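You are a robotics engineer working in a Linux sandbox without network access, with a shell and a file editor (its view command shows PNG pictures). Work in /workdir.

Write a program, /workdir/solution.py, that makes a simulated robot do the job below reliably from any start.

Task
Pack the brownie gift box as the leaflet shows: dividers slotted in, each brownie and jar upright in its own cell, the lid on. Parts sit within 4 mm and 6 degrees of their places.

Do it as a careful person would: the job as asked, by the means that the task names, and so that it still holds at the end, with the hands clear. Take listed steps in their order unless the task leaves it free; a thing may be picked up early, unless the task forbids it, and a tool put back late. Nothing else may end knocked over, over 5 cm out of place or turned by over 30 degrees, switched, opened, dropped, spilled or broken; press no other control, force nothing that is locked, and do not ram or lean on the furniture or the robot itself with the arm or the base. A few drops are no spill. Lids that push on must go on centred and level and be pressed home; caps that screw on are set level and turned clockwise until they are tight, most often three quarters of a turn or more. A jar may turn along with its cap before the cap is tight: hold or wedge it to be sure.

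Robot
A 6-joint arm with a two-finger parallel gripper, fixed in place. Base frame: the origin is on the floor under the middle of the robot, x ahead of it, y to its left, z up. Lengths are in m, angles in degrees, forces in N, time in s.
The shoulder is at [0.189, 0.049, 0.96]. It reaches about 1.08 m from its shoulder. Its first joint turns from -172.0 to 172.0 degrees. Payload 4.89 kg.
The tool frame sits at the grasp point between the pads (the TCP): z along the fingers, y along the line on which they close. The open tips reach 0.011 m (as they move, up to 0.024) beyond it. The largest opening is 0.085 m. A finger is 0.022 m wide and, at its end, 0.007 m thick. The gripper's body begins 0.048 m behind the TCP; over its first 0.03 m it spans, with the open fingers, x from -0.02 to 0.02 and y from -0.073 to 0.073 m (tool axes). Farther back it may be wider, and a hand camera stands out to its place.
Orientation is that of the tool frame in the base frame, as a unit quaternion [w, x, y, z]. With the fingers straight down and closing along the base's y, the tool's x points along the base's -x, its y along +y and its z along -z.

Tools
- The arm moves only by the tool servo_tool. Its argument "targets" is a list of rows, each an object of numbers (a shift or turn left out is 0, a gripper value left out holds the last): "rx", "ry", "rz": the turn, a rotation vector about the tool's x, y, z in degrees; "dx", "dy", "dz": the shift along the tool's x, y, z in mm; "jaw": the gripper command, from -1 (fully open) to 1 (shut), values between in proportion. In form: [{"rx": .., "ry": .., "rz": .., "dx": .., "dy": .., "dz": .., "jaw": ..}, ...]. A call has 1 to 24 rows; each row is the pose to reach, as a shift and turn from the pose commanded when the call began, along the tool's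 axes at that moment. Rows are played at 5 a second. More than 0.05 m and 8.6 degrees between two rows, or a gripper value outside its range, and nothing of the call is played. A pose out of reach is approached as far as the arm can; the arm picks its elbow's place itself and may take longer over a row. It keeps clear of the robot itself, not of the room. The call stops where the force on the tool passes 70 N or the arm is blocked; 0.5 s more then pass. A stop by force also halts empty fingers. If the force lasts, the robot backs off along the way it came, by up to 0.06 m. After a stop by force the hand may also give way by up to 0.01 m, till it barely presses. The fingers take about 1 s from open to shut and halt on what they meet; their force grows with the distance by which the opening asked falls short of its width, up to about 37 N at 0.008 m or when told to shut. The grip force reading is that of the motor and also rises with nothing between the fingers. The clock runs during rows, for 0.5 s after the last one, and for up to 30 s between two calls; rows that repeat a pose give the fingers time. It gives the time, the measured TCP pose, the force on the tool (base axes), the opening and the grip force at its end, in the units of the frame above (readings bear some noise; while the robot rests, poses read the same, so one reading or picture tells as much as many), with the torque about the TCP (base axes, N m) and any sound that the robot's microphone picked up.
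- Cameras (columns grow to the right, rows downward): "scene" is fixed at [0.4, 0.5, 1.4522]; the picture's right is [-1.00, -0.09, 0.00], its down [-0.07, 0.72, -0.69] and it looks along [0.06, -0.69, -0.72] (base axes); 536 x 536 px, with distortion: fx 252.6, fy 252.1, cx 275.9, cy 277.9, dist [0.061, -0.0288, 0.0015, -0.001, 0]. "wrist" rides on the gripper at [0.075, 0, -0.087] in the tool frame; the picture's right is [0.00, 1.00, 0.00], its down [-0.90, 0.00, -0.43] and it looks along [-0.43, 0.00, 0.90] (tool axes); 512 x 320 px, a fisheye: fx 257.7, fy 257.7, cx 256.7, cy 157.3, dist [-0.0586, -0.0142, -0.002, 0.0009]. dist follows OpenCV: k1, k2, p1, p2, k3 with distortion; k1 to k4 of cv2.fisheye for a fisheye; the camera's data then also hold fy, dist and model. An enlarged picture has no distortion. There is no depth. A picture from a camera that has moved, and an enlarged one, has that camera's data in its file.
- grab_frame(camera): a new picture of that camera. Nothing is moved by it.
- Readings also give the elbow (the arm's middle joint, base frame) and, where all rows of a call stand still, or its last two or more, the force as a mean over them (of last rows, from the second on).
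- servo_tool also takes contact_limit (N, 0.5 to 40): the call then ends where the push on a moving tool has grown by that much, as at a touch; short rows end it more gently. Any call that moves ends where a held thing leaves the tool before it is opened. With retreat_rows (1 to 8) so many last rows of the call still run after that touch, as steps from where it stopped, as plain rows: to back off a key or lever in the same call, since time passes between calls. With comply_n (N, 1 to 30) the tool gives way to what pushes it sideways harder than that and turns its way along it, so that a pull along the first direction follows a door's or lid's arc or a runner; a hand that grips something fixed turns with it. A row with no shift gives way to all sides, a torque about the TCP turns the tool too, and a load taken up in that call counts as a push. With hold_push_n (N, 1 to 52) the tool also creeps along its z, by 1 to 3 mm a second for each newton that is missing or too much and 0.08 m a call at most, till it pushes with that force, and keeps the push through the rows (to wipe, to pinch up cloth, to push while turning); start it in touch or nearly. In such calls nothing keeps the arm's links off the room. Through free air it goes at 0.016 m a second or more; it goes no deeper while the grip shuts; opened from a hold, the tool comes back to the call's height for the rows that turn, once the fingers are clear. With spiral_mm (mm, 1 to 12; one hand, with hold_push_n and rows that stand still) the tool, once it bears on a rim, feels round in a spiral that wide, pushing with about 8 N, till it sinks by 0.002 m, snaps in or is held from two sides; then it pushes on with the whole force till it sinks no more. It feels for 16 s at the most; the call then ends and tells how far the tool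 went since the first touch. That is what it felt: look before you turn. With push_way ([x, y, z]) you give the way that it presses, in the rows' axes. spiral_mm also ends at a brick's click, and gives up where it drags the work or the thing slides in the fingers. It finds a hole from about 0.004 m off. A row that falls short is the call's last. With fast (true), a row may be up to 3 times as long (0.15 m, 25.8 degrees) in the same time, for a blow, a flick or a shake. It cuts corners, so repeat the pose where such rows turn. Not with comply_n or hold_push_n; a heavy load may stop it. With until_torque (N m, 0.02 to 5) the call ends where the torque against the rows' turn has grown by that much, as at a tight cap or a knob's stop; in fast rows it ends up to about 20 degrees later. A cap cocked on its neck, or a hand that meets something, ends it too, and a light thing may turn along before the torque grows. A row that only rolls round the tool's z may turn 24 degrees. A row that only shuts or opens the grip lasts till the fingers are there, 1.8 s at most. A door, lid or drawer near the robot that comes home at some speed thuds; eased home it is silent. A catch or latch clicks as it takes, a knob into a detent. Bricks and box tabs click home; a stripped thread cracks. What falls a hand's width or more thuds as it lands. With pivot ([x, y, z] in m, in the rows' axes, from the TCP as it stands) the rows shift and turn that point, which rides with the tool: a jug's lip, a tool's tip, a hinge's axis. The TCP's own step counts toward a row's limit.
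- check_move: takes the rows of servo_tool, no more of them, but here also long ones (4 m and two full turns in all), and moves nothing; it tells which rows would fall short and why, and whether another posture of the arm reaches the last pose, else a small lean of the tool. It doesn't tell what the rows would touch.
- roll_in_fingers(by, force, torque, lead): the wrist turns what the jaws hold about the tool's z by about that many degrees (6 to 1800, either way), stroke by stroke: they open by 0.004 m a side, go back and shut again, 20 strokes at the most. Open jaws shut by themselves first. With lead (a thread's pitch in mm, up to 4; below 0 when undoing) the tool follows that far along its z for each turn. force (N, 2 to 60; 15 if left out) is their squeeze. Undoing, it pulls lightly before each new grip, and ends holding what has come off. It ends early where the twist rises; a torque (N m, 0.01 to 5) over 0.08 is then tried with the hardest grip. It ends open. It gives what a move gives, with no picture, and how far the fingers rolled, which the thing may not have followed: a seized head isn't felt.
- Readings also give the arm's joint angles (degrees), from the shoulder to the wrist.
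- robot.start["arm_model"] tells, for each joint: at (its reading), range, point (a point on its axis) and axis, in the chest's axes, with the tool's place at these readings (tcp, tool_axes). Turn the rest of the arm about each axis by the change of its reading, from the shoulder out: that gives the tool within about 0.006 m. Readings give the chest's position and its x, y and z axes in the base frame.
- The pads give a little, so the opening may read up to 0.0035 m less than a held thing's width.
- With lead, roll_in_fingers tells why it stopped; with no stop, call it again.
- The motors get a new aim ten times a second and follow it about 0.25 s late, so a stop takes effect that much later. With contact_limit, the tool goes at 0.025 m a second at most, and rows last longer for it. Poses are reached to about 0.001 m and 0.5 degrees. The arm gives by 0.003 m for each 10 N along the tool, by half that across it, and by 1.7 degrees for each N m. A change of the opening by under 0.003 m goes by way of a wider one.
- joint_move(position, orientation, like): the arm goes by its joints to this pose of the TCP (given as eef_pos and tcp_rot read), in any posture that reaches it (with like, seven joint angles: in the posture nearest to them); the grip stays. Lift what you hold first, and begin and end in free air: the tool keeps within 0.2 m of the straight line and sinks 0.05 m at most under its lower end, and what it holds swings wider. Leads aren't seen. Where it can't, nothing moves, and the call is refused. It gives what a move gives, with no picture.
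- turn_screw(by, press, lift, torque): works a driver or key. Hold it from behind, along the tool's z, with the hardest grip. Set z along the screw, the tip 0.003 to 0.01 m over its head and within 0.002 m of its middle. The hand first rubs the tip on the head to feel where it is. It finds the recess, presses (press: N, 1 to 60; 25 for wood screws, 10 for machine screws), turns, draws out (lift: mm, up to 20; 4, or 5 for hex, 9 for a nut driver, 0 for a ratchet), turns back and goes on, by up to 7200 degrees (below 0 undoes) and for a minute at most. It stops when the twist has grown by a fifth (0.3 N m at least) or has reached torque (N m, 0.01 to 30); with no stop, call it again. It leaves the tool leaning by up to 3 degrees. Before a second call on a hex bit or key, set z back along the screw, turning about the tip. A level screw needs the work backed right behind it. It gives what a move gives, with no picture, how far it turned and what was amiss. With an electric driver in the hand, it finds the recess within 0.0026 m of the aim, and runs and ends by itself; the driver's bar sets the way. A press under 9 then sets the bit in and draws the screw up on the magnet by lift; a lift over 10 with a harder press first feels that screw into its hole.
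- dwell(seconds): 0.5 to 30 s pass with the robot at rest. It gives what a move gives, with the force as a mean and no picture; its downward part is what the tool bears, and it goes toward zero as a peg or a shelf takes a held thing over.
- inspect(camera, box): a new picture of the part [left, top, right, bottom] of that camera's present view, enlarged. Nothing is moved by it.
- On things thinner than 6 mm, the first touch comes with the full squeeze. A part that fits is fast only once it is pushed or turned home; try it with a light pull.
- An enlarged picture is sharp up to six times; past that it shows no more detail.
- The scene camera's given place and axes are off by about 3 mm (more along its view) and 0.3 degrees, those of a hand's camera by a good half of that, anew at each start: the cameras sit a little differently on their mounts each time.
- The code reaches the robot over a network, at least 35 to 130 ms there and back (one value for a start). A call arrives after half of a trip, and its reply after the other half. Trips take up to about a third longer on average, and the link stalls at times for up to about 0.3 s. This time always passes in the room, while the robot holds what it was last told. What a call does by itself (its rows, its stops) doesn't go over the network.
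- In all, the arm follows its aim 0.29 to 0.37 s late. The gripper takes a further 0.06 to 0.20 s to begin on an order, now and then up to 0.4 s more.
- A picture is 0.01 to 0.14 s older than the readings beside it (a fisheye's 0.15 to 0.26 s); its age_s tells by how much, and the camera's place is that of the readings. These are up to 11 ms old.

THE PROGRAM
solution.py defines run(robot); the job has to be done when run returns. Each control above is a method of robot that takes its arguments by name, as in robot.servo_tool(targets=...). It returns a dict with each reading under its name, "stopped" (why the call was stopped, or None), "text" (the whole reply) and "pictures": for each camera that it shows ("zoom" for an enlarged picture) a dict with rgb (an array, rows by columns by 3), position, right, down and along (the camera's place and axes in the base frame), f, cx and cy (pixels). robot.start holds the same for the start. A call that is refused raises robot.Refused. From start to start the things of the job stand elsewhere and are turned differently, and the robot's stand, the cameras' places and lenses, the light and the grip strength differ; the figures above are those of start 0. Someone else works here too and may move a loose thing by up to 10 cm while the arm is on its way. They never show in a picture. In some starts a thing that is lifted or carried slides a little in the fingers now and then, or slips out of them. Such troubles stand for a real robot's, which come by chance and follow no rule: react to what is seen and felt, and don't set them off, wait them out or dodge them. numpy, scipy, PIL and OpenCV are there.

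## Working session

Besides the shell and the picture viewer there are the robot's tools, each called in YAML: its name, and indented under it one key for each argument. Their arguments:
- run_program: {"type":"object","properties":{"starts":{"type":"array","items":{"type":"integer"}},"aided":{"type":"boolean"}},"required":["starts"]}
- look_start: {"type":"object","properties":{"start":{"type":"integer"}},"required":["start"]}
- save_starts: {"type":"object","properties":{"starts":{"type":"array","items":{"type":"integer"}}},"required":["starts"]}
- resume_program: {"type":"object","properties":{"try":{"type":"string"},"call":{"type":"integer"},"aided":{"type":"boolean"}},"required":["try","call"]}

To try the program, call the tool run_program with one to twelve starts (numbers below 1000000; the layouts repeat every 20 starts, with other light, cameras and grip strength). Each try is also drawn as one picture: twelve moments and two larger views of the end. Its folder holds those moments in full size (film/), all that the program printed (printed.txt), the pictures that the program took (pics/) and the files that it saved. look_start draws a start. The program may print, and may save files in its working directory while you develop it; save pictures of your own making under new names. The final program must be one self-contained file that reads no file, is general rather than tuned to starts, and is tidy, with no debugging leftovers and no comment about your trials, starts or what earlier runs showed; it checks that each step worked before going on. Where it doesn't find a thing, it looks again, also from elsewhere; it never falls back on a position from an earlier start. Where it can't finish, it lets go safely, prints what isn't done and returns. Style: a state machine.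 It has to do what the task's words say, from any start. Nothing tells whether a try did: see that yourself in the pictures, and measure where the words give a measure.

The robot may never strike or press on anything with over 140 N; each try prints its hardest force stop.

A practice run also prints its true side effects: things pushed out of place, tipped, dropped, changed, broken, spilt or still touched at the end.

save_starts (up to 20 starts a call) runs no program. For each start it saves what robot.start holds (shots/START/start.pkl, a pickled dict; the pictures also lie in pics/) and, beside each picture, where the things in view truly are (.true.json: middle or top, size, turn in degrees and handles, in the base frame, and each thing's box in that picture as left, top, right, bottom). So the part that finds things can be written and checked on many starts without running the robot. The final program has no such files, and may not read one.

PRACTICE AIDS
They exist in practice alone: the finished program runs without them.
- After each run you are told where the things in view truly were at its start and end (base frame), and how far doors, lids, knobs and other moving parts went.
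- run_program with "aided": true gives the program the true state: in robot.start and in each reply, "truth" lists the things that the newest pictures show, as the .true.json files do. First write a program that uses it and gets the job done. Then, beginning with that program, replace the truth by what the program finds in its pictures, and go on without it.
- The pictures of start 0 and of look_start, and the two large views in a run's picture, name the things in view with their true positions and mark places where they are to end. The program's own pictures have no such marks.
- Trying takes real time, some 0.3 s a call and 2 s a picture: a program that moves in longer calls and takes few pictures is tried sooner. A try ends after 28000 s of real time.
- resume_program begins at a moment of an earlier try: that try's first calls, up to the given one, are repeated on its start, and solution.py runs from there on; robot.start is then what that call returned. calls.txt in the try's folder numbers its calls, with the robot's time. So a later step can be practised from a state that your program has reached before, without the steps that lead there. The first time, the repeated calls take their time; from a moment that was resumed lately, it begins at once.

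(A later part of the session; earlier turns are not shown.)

View /workdir/v/b.png

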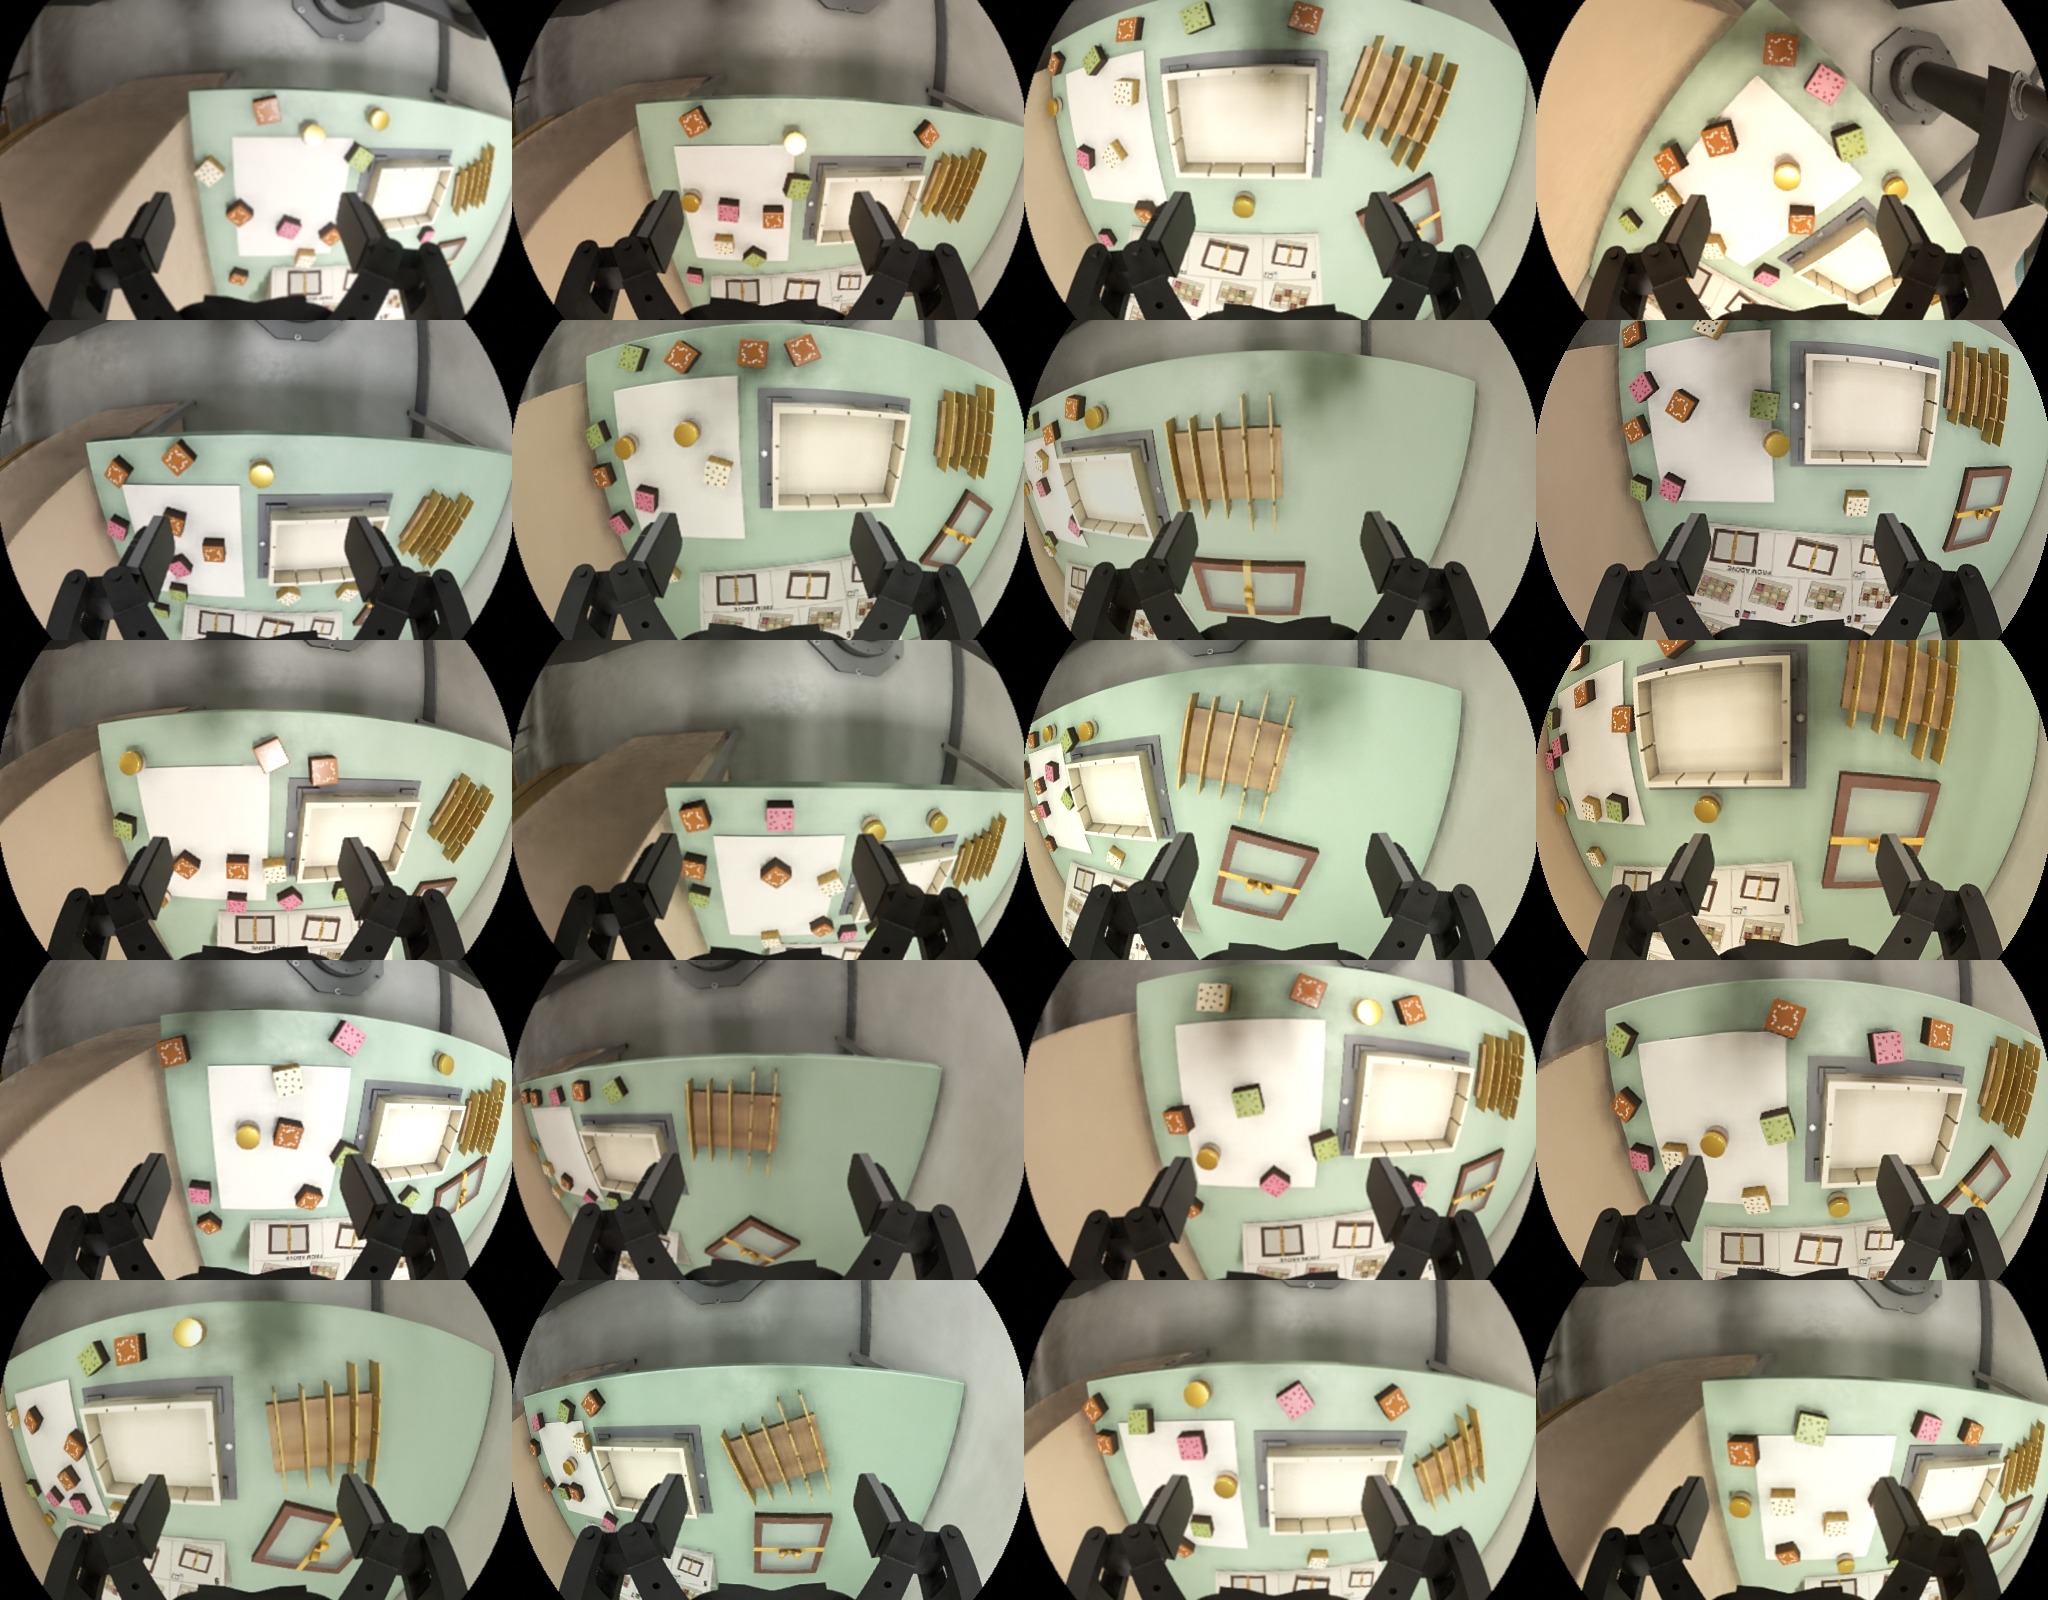

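```bash
cd /workdir; cat > solution.py <<'EOF'
import numpy as np, pickle
from scipy.spatial.transform import Rotation as Rot
def run(robot):
    out=[]
    for box in ([60,0,320,260],[70,90,170,190],[130,50,230,150],[180,10,280,110],[110,140,210,240],[160,100,260,200],[215,60,315,160],[200,200,390,390],[10,260,180,430],[130,310,300,480],[300,90,480,270]):
        r=robot.inspect(camera='scene',box=box)
        print(r['text']); print({k:(v if k!='rgb' else v.shape) for k,v in r['pictures']['zoom'].items()})
        print([t['name'] for t in r.get('truth',[])])
        out.append(r)
    r=robot.inspect(camera='wrist',box=[156,60,356,260]); out.append(r)
    print(r['text']); print({k:(v if k!='rgb' else v.shape) for k,v in r['pictures']['zoom'].items()})
    r=robot.inspect(camera='wrist',box=[0,0,512,320]); out.append(r)
    print(r['text']); print({k:(v if k!='rgb' else v.shape) for k,v in r['pictures']['zoom'].items()})
    r=robot.inspect(camera='wrist',box=[360,110,480,210]); out.append(r)
    print(r['text']); print({k:(v if k!='rgb' else v.shape) for k,v in r['pictures']['zoom'].items()})
    r=robot.servo_tool(targets=[{'dz':-10}]); out.append(r)
    print(r['text'],r.keys(),r['pictures'].keys())
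    for r in out:
        for t in r.get('truth',[]):
            if 'brownie' not in t['name'] and 'divider' not in t['name']: print(t)
EOF
```

```text
(no output)
```

run_program:
  starts: [12]
  aided: true

```text
start 12: the program ran to its end; ended at 3 s after 15 calls; force stops 0; side effects: none; picture: runs/003_start12/film.png
truly, at the start (base frame, m): long gold divider middle [0.464, 0.275, 0.762], turned 7.0 degrees; long gold divider middle [0.468, 0.24, 0.762], turned 7.0 degrees; short gold divider middle [0.473, 0.204, 0.762], turned 7.0 degrees; short gold divider middle [0.477, 0.168, 0.762], turned 7.0 degrees; short gold divider middle [0.481, 0.132, 0.762], turned 7.0 degrees; toffee sauce jar middle [0.494, -0.363, 0.763], turned 1.0 degrees; toffee sauce jar middle [0.356, -0.007, 0.757], turned -62.0 degrees; toffee brownie middle [0.358, -0.473, 0.755], turned 100.0 degrees; toffee brownie middle [0.637, -0.248, 0.761], turned 65.0 degrees; toffee brownie middle [0.724, -0.453, 0.755], turned -54.0 degrees; toffee brownie middle [0.493, -0.299, 0.761], turned 77.0 degrees; pistachio brownie middle [0.673, 0.011, 0.755], turned -119.0 degrees; pistachio brownie middle [0.539, -0.192, 0.761], turned -24.0 degrees; raspberry brownie middle [0.336, -0.214, 0.755], turned -120.0 degrees; raspberry brownie middle [0.63, -0.46, 0.755], turned 85.0 degrees; blondie middle [0.673, -0.066, 0.755], turned -126.0 degrees
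truly, at the end (base frame, m): long gold divider middle [0.464, 0.275, 0.762], turned 7.0 degrees; long gold divider middle [0.468, 0.24, 0.762], turned 7.0 degrees; short gold divider middle [0.473, 0.204, 0.762], turned 7.0 degrees; short gold divider middle [0.477, 0.168, 0.762], turned 7.0 degrees; short gold divider middle [0.481, 0.132, 0.762], turned 7.0 degrees; toffee sauce jar middle [0.494, -0.363, 0.763], turned 1.0 degrees; toffee sauce jar middle [0.356, -0.007, 0.757], turned -62.0 degrees; toffee brownie middle [0.358, -0.473, 0.755], turned 100.0 degrees; toffee brownie middle [0.637, -0.248, 0.761], turned 65.0 degrees; toffee brownie middle [0.724, -0.453, 0.755], turned -54.0 degrees; toffee brownie middle [0.493, -0.299, 0.761], turned 77.0 degrees; pistachio brownie middle [0.673, 0.011, 0.755], turned -119.0 degrees; pistachio brownie middle [0.539, -0.192, 0.761], turned -24.0 degrees; raspberry brownie middle [0.336, -0.214, 0.755], turned -120.0 degrees; raspberry brownie middle [0.63, -0.46, 0.755], turned 85.0 degrees; blondie middle [0.673, -0.066, 0.755], turned -126.0 degrees
, 'yaw': 1.0, 'tilt': 0, 'foot_top_z': [0.746, 0.78]}
{'name': 'toffee sauce jar', 'centre': [0.356, -0.007, 0.757], 'size': [0.039, 0.039, 0.034], 'yaw': -62.0, 'tilt': 0, 'foot_top_z': [0.74, 0.774]}
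{'name': 'blondie', 'centre': [0.673, -0.066, 0.755], 'size': [0.041, 0.041, 0.03], 'yaw': -126.0, 'tilt': 0, 'foot_top_z': [0.74, 0.77]}
{'name': 'toffee sauce jar', 'centre': [0.494, -0.363, 0.763], 'size': [0.039, 0.039, 0.034], 'yaw': 1.0, 'tilt': 0, 'foot_top_z': [0.746, 0.78]}
{'name': 'toffee sauce jar', 'centre': [0.356, -0.007, 0.757], 'size': [0.039, 0.039, 0.034], 'yaw': -62.0, 'tilt': 0, 'foot_top_z': [0.74, 0.774]}
{'name': 'blondie', 'centre': [0.673, -0.066, 0.755], 'size': [0.041, 0.041, 0.03], 'yaw': -126.0, 'tilt': 0, 'foot_top_z': [0.74, 0.77]}
{'name': 'toffee sauce jar', 'centre': [0.494, -0.363, 0.763], 'size': [0.039, 0.039, 0.034], 'yaw': 1.0, 'tilt': 0, 'foot_top_z': [0.746, 0.78]}
{'name': 'toffee sauce jar', 'centre': [0.356, -0.007, 0.757], 'size': [0.039, 0.039, 0.034], 'yaw': -62.0, 'tilt': 0, 'foot_top_z': [0.74, 0.774]}
{'name': 'blondie', 'centre': [0.673, -0.066, 0.755], 'size': [0.041, 0.041, 0.03], 'yaw': -126.0, 'tilt': 0, 'foot_top_z': [0.74, 0.77]}
{'name': 'toffee sauce jar', 'centre': [0.494, -0.363, 0.763], 'size': [0.039, 0.039, 0.034], 'yaw': 1.0, 'tilt': 0, 'foot_top_z': [0.746, 0.78]}
{'name': 'toffee sauce jar', 'centre': [0.356, -0.007, 0.757], 'size': [0.039, 0.039, 0.034], 'yaw': -62.0, 'tilt': 0, 'foot_top_z': [0.74, 0.774]}
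{'name': 'blondie', 'centre': [0.673, -0.066, 0.755], 'size': [0.041, 0.041, 0.03], 'yaw': -126.0, 'tilt': 0, 'foot_top_z': [0.74, 0.77]}
{'name': 'toffee sauce jar', 'centre': [0.494, -0.363, 0.763], 'size': [0.039, 0.039, 0.034], 'yaw': 1.0, 'tilt': 0, 'foot_top_z': [0.746, 0.78]}
{'name': 'toffee sauce jar', 'centre': [0.356, -0.007, 0.757], 'size': [0.039, 0.039, 0.034], 'yaw': -62.0, 'tilt': 0, 'foot_top_z': [0.74, 0.774]}
{'name': 'blondie', 'centre': [0.673, -0.066, 0.755], 'size': [0.041, 0.041, 0.03], 'yaw': -126.0, 'tilt': 0, 'foot_top_z': [0.74, 0.77]}
{'name': 'toffee sauce jar', 'centre': [0.494, -0.363, 0.763], 'size': [0.039, 0.039, 0.034], 'yaw': 1.0, 'tilt': 0, 'foot_top_z': [0.746, 0.78]}
{'name': 'toffee sauce jar', 'centre': [0.356, -0.007, 0.757], 'size': [0.039, 0.039, 0.034], 'yaw': -62.0, 'tilt': 0, 'foot_top_z': [0.74, 0.774]}
{'name': 'blondie', 'centre': [0.673, -0.066, 0.755], 'size': [0.041, 0.041, 0.03], 'yaw': -126.0, 'tilt': 0, 'foot_top_z': [0.74, 0.77]}
```

```bash
cd /workdir/runs/003_start12; ls . pics film; grep -v "^{'name" printed.txt | head -150 | cut -c1-700; cat calls.txt
```

```text
.:
calls.txt
film
film.png
pics
printed.txt
solution.py

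film:
00_0s.png
01_0s.png
02_0s.png
03_0s.png
04_0s.png
05_0s.png
06_3s.png
07_3s.png
08_3s.png
09_3s.png
10_3s.png
11_3s.png

pics:
000_scene.json
000_scene.png
000_wrist.json
000_wrist.png
001_zoom.json
001_zoom.png
002_zoom.json
002_zoom.png
003_zoom.json
003_zoom.png
004_zoom.json
004_zoom.png
005_zoom.json
005_zoom.png
006_zoom.json
006_zoom.png
007_zoom.json
007_zoom.png
008_zoom.json
008_zoom.png
009_zoom.json
009_zoom.png
010_zoom.json
010_zoom.png
011_zoom.json
011_zoom.png
012_zoom.json
012_zoom.png
013_zoom.json
013_zoom.png
014_zoom.json
014_zoom.png
2.08 times; it has an f, cx and cy of its own
{'position': array([0.1762, 0.473 , 1.6529]), 'right': array([-0.8017, -0.5978,  0.    ]), 'down': array([-0.4924,  0.6603, -0.5671]), 'along': array([ 0.339 , -0.4546, -0.8237]), 'f': 1222.6, 'cx': 444.3, 'cy': 572.5, 'age_s': 0.022, 'rgb': (536, 536, 3)}
['long gold divider', 'long gold divider', 'short gold divider', 'short gold divider', 'short gold divider', 'toffee sauce jar', 'toffee sauce jar', 'toffee brownie', 'toffee brownie', 'toffee brownie', 'toffee brownie', 'pistachio brownie', 'pistachio brownie', 'raspberry brownie', 'raspberry brownie', 'blondie']
5.38 times; it has an f, cx and cy of its own
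{'position': array([0.1762, 0.473 , 1.6529]), 'right': array([-0.8017, -0.5978,  0.    ]), 'down': array([-0.4924,  0.6603, -0.5671]), 'along': array([ 0.339 , -0.4546, -0.8237]), 'f': 3169.7, 'cx': 1100.1, 'cy': 1006.3, 'age_s': 0.043, 'rgb': (536, 536, 3)}
['long gold divider', 'long gold divider', 'short gold divider', 'short gold divider', 'short gold divider', 'toffee sauce jar', 'toffee sauce jar', 'toffee brownie', 'toffee brownie', 'toffee brownie', 'toffee brownie', 'pistachio brownie', 'pistachio brownie', 'raspberry brownie', 'raspberry brownie', 'blondie']
5.39 times; it has an f, cx and cy of its own
{'position': array([0.1762, 0.473 , 1.6529]), 'right': array([-0.8017, -0.5978,  0.    ]), 'down': array([-0.4924,  0.6603, -0.5671]), 'along': array([ 0.339 , -0.4546, -0.8237]), 'f': 3172.3, 'cx': 780.6, 'cy': 1221.5, 'age_s': 0.03, 'rgb': (536, 536, 3)}
['long gold divider', 'long gold divider', 'short gold divider', 'short gold divider', 'short gold divider', 'toffee sauce jar', 'toffee sauce jar', 'toffee brownie', 'toffee brownie', 'toffee brownie', 'toffee brownie', 'pistachio brownie', 'pistachio brownie', 'raspberry brownie', 'raspberry brownie', 'blondie']
5.39 times; it has an f, cx and cy of its own
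{'position': array([0.1762, 0.473 , 1.6529]), 'right': array([-0.8017, -0.5978,  0.    ]), 'down': array([-0.4924,  0.6603, -0.5671]), 'along': array([ 0.339 , -0.4546, -0.8237]), 'f': 3172.3, 'cx': 513.3, 'cy': 1434.7, 'age_s': 0.05, 'rgb': (536, 536, 3)}
['long gold divider', 'long gold divider', 'short gold divider', 'short gold divider', 'short gold divider', 'toffee sauce jar', 'toffee sauce jar', 'toffee brownie', 'toffee brownie', 'toffee brownie', 'toffee brownie', 'pistachio brownie', 'pistachio brownie', 'raspberry brownie', 'raspberry brownie', 'blondie']
5.37 times; it has an f, cx and cy of its own
{'position': array([0.1762, 0.473 , 1.6529]), 'right': array([-0.8017, -0.5978,  0.    ]), 'down': array([-0.4924,  0.6603, -0.5671]), 'along': array([ 0.339 , -0.4546, -0.8237]), 'f': 3161.8, 'cx': 887.0, 'cy': 739.1, 'age_s': 0.038, 'rgb': (536, 536, 3)}
['long gold divider', 'long gold divider', 'short gold divider', 'short gold divider', 'short gold divider', 'toffee sauce jar', 'toffee sauce jar', 'toffee brownie', 'toffee brownie', 'toffee brownie', 'toffee brownie', 'pistachio brownie', 'pistachio brownie', 'raspberry brownie', 'raspberry brownie', 'blondie']
5.38 times; it has an f, cx and cy of its own
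{'position': array([0.1762, 0.473 , 1.6529]), 'right': array([-0.8017, -0.5978,  0.    ]), 'down': array([-0.4924,  0.6603, -0.5671]), 'along': array([ 0.339 , -0.4546, -0.8237]), 'f': 3167.1, 'cx': 620.8, 'cy': 954.4, 'age_s': 0.045, 'rgb': (536, 536, 3)}
['long gold divider', 'long gold divider', 'short gold divider', 'short gold divider', 'short gold divider', 'toffee sauce jar', 'toffee sauce jar', 'toffee brownie', 'toffee brownie', 'toffee brownie', 'toffee brownie', 'pistachio brownie', 'pistachio brownie', 'raspberry brownie', 'raspberry brownie', 'blondie']
5.37 times; it has an f, cx and cy of its own
{'position': array([0.1762, 0.473 , 1.6529]), 'right': array([-0.8017, -0.5978,  0.    ]), 'down': array([-0.4924,  0.6603, -0.5671]), 'along': array([ 0.339 , -0.4546, -0.8237]), 'f': 3164.5, 'cx': 326.3, 'cy': 1167.5, 'age_s': 0.022, 'rgb': (536, 536, 3)}
['long gold divider', 'long gold divider', 'short gold divider', 'short gold divider', 'short gold divider', 'toffee sauce jar', 'toffee sauce jar', 'toffee brownie', 'toffee brownie', 'toffee brownie', 'toffee brownie', 'pistachio brownie', 'pistachio brownie', 'raspberry brownie', 'raspberry brownie', 'blondie']
2.82 times; it has an f, cx and cy of its own
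{'position': array([0.1762, 0.473 , 1.6529]), 'right': array([-0.8017, -0.5978,  0.    ]), 'down': array([-0.4924,  0.6603, -0.5671]), 'along': array([ 0.339 , -0.4546, -0.8237]), 'f': 1661.8, 'cx': 214.1, 'cy': 220.0, 'age_s': 0.032, 'rgb': (536, 536, 3)}
['long gold divider', 'long gold divider', 'short gold divider', 'short gold divider', 'short gold divider', 'toffee sauce jar', 'toffee sauce jar', 'toffee brownie', 'toffee brownie', 'toffee brownie', 'toffee brownie', 'pistachio brownie', 'pistachio brownie', 'raspberry brownie', 'raspberry brownie', 'blondie']
3.17 times; it has an f, cx and cy of its own
{'position': array([0.1762, 0.473 , 1.6529]), 'right': array([-0.8017, -0.5978,  0.    ]), 'down': array([-0.4924,  0.6603, -0.5671]), 'along': array([ 0.339 , -0.4546, -0.8237]), 'f': 1865.4, 'cx': 834.7, 'cy': 56.8, 'age_s': 0.03, 'rgb': (536, 536, 3)}
['long gold divider', 'long gold divider', 'short gold divider', 'short gold divider', 'short gold divider', 'toffee sauce jar', 'toffee sauce jar', 'toffee brownie', 'toffee brownie', 'toffee brownie', 'toffee brownie', 'pistachio brownie', 'pistachio brownie', 'raspberry brownie', 'raspberry brownie', 'blondie']
3.17 times; it has an f, cx and cy of its own
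{'position': array([0.1762, 0.473 , 1.6529]), 'right': array([-0.8017, -0.5978,  0.    ]), 'down': array([-0.4924,  0.6603, -0.5671]), 'along': array([ 0.339 , -0.4546, -0.8237]), 'f': 1864.5, 'cx': 459.6, 'cy': -100.5, 'age_s': 0.04, 'rgb': (536, 536, 3)}
['long gold divider', 'long gold divider', 'short gold divider', 'short gold divider', 'short gold divider', 'toffee sauce jar', 'toffee sauce jar', 'toffee brownie', 'toffee brownie', 'toffee brownie', 'toffee brownie', 'pistachio brownie', 'pistachio brownie', 'raspberry brownie', 'raspberry brownie', 'blondie']
2.99 times; it has an f, cx and cy of its own
{'position': array([0.1762, 0.473 , 1.6529]), 'right': array([-0.8017, -0.5978,  0.    ]), 'down': array([-0.4924,  0.6603, -0.5671]), 'along': array([ 0.339 , -0.4546, -0.8237]), 'f': 1758.5, 'cx': -71.0, 'cy': 559.5, 'age_s': 0.027, 'rgb': (536, 536, 3)}
['long gold divider', 'long gold divider', 'short gold divider', 'short gold divider', 'short gold divider', 'toffee sauce jar', 'toffee sauce jar', 'toffee brownie', 'toffee brownie', 'toffee brownie', 'toffee brownie', 'pistachio brownie', 'pistachio brownie', 'raspberry brownie', 'raspberry brownie', 'blondie']
2.23 times; it has an f, cx and cy of its own
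{'position': array([ 0.2905, -0.3494,  1.1239]), 'right': array([-7.e-04,  1.e+00, -9.e-04]), 'down': array([0.9028, 0.001 , 0.4303]), 'along': array([ 4.303e-01, -5.000e-04, -9.028e-01]), 'f': 575.0, 'cx': 257.9, 'cy': 247.9, 'age_s': 0.181, 'rgb': (512, 512, 3)}
0.46 times; it has an f, cx and cy of its own
{'position': array([ 0.2905, -0.3494,  1.1239]), 'right': array([-7.e-04,  1.e+00, -9.e-04]), 'down': array([0.9028, 0.001 , 0.4302]), 'along': array([ 4.302e-01, -5.000e-04, -9.028e-01]), 'f': 119.4, 'cx': 255.8, 'cy': 255.8, 'age_s': 0.175, 'rgb': (512, 512, 3)}
2.11 times; it has an f, cx and cy of its own
{'position': array([ 0.2905, -0.3494,  1.1239]), 'right': array([-7.e-04,  1.e+00, -9.e-04]), 'down': array([0.9028, 0.001 , 0.4302]), 'along': array([ 4.302e-01, -5.000e-04, -9.028e-01]), 'f': 543.9, 'cx': -233.1, 'cy': 246.2, 'age_s': 0.186, 'rgb': (512, 512, 3)}
time: 2.6
eef_pos: [0.3654, -0.35, 1.0464]
tcp_rot: [0.0, 0.0, 1.0, 0.0]
contact_force: [-0.4, -0.1, -0.7]
ft_torque: [-0.01, 0.04, -0.01]
grip_width: 0.0852
finger_force: 0.1
joint angles: [-65.7, -4.8, 0.0, 108.9, 104.1, 90.0, -65.7]
elbow: [0.052, 0.0382, 1.3841]
joints allow a turn about the tool's z of: [240.0, -110.0]
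chest position: [-0.0002, 0.0, 0.9599]
chest axes: [[1.0, 0.0, 0.0], [0.0, 1.0, 0.0], [0.0, 0.0, 1.0]] dict_keys(['stopped', 'text', 'time', 'eef_pos', 'tcp_rot', 'contact_force', 'ft_torque', 'grip_width', 'finger_force', 'joint angles', 'elbow', "joints allow a turn about the tool's z of", 'chest position', 'chest axes', 'truth', 'pictures']) dict_keys([])
1 0.1 s inspect
2 0.2 s inspect
3 0.3 s inspect
4 0.4 s inspect
5 0.6 s inspect
6 0.7 s inspect
7 0.8 s inspect
8 0.9 s inspect
9 1.1 s inspect
10 1.2 s inspect
11 1.3 s inspect
12 1.4 s inspect
13 1.6 s inspect
14 1.7 s inspect
15 2.6 s servo_tool
```

```bash
cd /workdir; cat > mont.py <<'EOF'
import sys
from PIL import Image
def mont(files,out,cols=3,scale=1.0):
    ims=[Image.open(f).convert('RGB') for f in files]
    w=max(i.width for i in ims);h=max(i.height for i in ims)
    rows=(len(ims)+cols-1)//cols
    W=Image.new('RGB',(w*cols,h*rows))
    for k,i in enumerate(ims): W.paste(i,(w*(k%cols),h*(k//cols)))
    if scale!=1: W=W.resize((int(W.width*scale),int(W.height*scale)),Image.LANCZOS)
    W.save(out)
if __name__=='__main__':
    mont(sys.argv[4:],sys.argv[1],int(sys.argv[2]),float(sys.argv[3]))
EOF
python3 mont.py v/a.png 3 1.2 runs/003_start12/pics/00[2-7]_zoom.png; python3 mont.py v/b.png 3 1.2 runs/003_start12/pics/00[89]_zoom.png runs/003_start12/pics/01[0124]_zoom.png
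```

```text
(no output)
```

View /workdir/v/a.png

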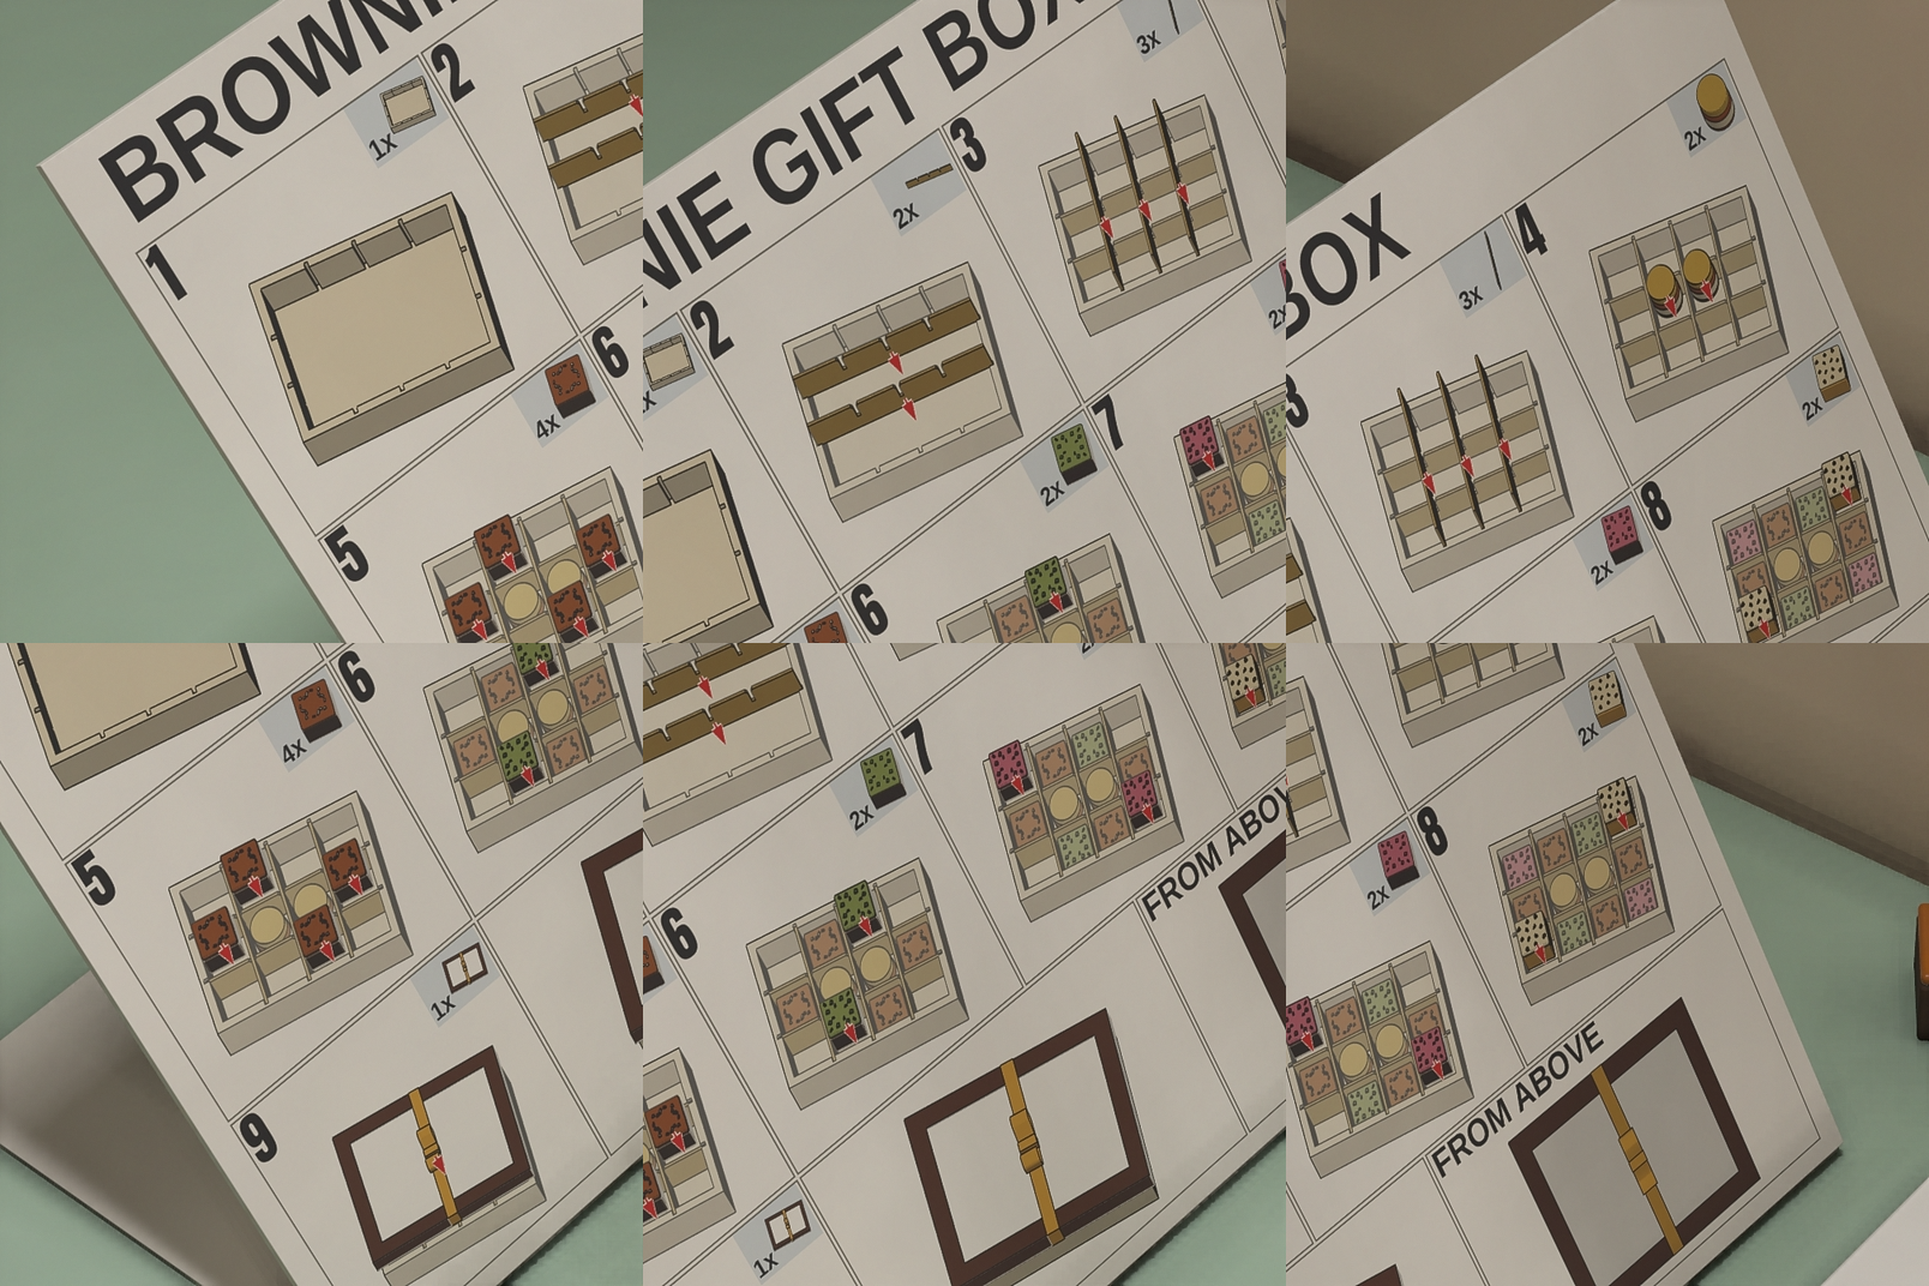

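View /workdir/v/b.png

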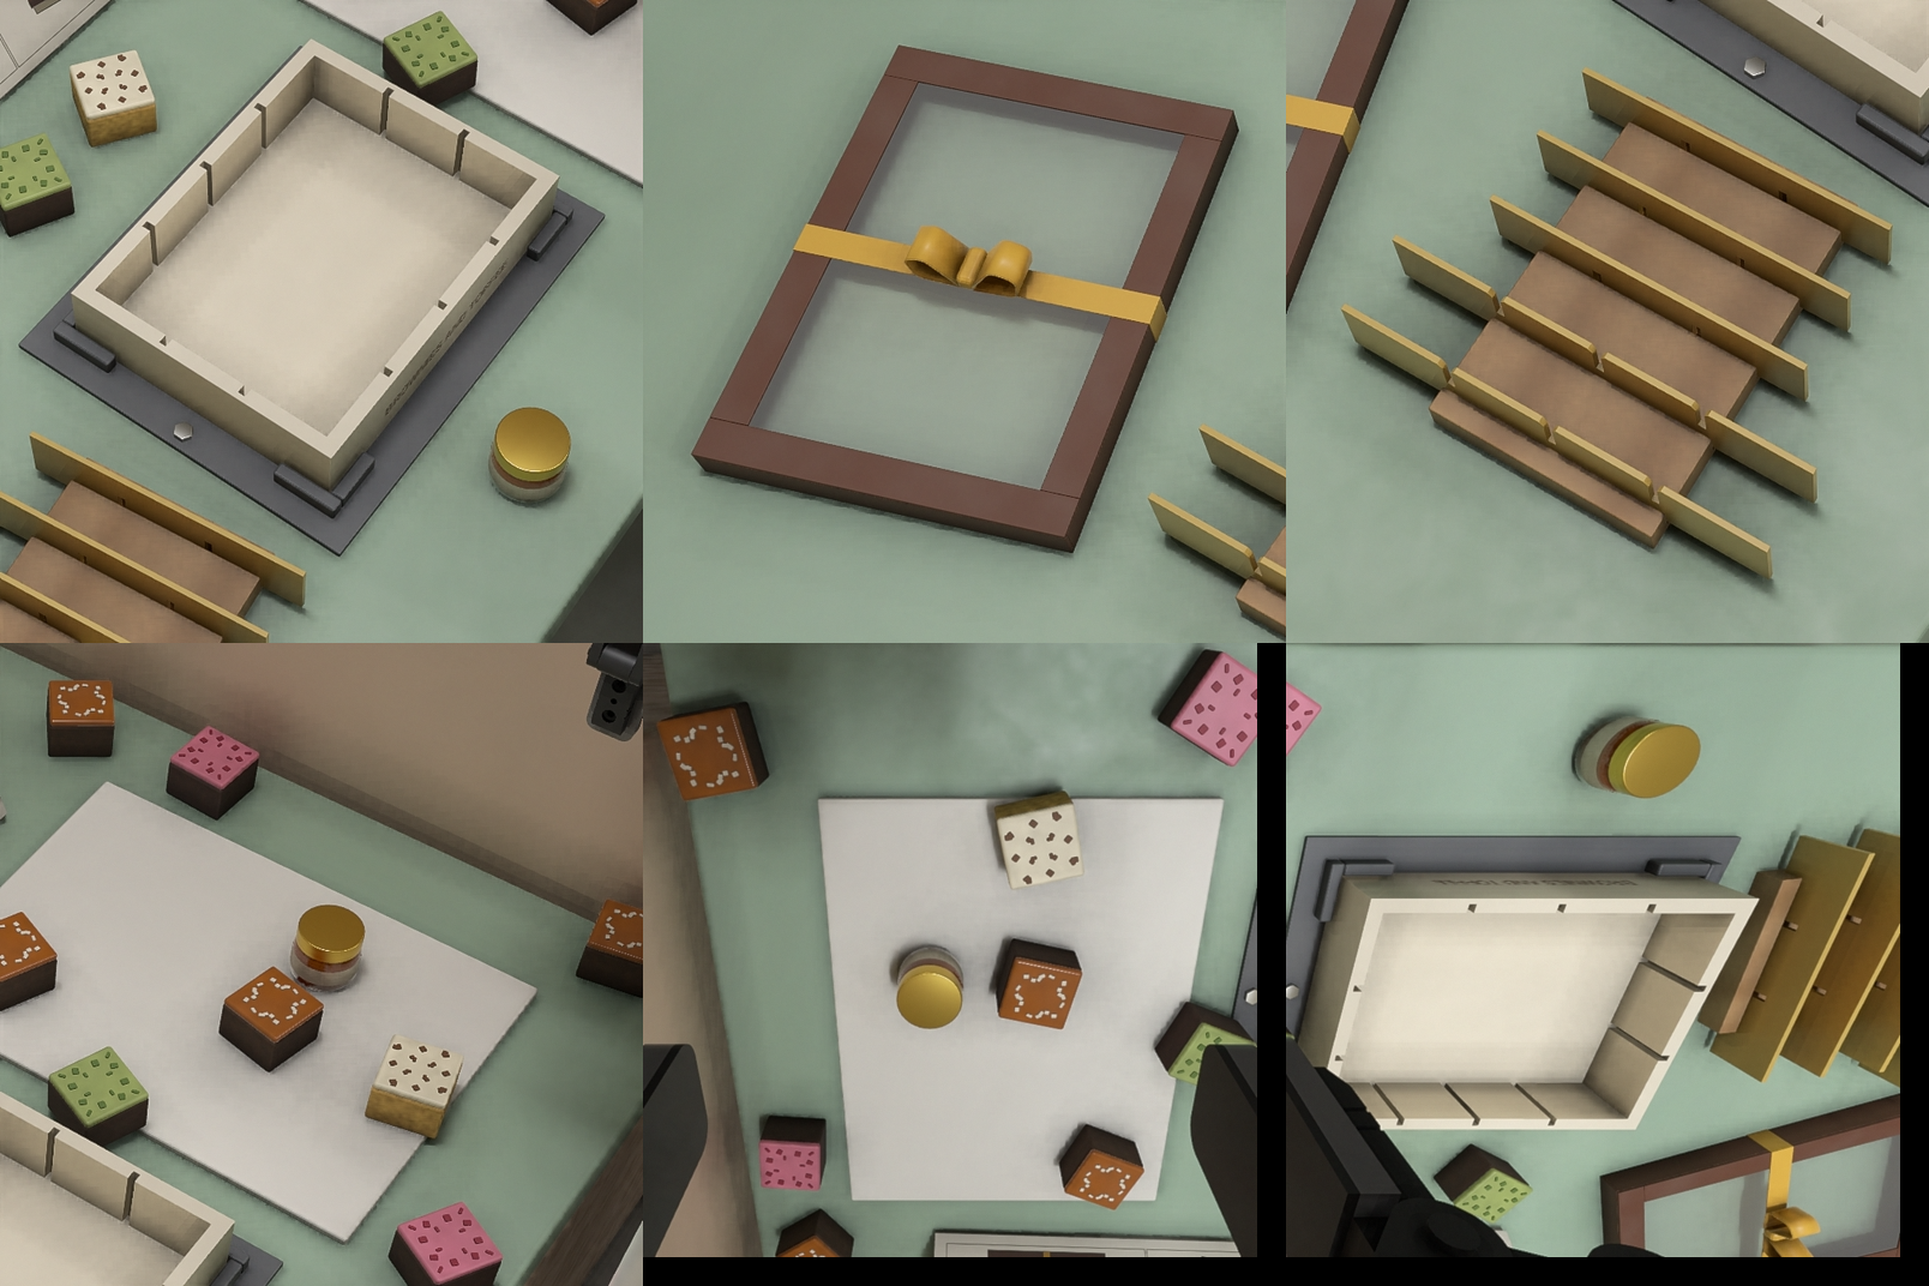

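```bash
cd /workdir; cat > dev.py <<'EOF'
import numpy as np, cv2, json, pickle, glob
from PIL import Image
def load(path):
    p=json.load(open(path[:-4]+'.json'))
    for k in ('position','right','down','along'): p[k]=np.array(p[k])
    p['rgb']=np.array(Image.open(path).convert('RGB'))
    return p
def proj(p,X):
    X=np.asarray(X,float)
    R=np.array([p['right'],p['down'],p['along']])
    c=(X-p['position'])@R.T
    m=p.get('model')
    f=p['f'];fy=p.get('fy',f)
    if m=='fisheye':
        r=np.hypot(c[...,0],c[...,1])+1e-12;th=np.arctan2(r,c[...,2]);k=p['dist']
        td=th*(1+k[0]*th**2+k[1]*th**4+k[2]*th**6+k[3]*th**8)
        x,y=c[...,0]/r*td,c[...,1]/r*td
        x=np.where(th<1.15,x,99)
    else:
        z=np.maximum(c[...,2],1e-6)
        x,y=c[...,0]/z,c[...,1]/z
        if m=='radial':
            k1,k2,p1,p2,k3=p['dist'];r2=x*x+y*y;g=1+k1*r2+k2*r2**2+k3*r2**3
            x,y=np.where(r2<2.5,x*g+2*p1*x*y+p2*(r2+2*x*x),99),y*g+p1*(r2+2*y*y)+2*p2*x*y
    return np.stack([f*x+p['cx'],fy*y+p['cy']],-1)
def ortho(p,z,x0,x1,y0,y1,res):
    xs=np.arange(x1,x0,-res);ys=np.arange(y1,y0,-res)
    X,Y=np.meshgrid(xs,ys,indexing='ij')
    uv=proj(p,np.stack([X,Y,np.full_like(X,z)],-1)).astype(np.float32)
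    return cv2.remap(p['rgb'],uv[...,0],uv[...,1],cv2.INTER_LINEAR)
EOF
python3 -c "
from dev import *
ims=[]
for s in range(20):
    p=load(f'shots/{s}/pics/000_scene.png')
    im=ortho(p,0.74,-0.15,1.35,-1.0,0.65,0.0036)
    for x in np.arange(0,1.3,0.2): cv2.line(im,(0,int((1.35-x)/.0036)),(8,int((1.35-x)/.0036)),(255,0,0))
    cv2.circle(im,(int(0.65/.0036),int((1.35-.06)/.0036)),4,(255,0,0),-1)
    cv2.putText(im,str(s),(10,25),0,0.8,(255,255,0),2)
    ims.append(im)
Image.fromarray(np.vstack([np.hstack(ims[i*4:i*4+4]) for i in range(5)])).save('v/a.png')
"
```

```text
(no output)
```

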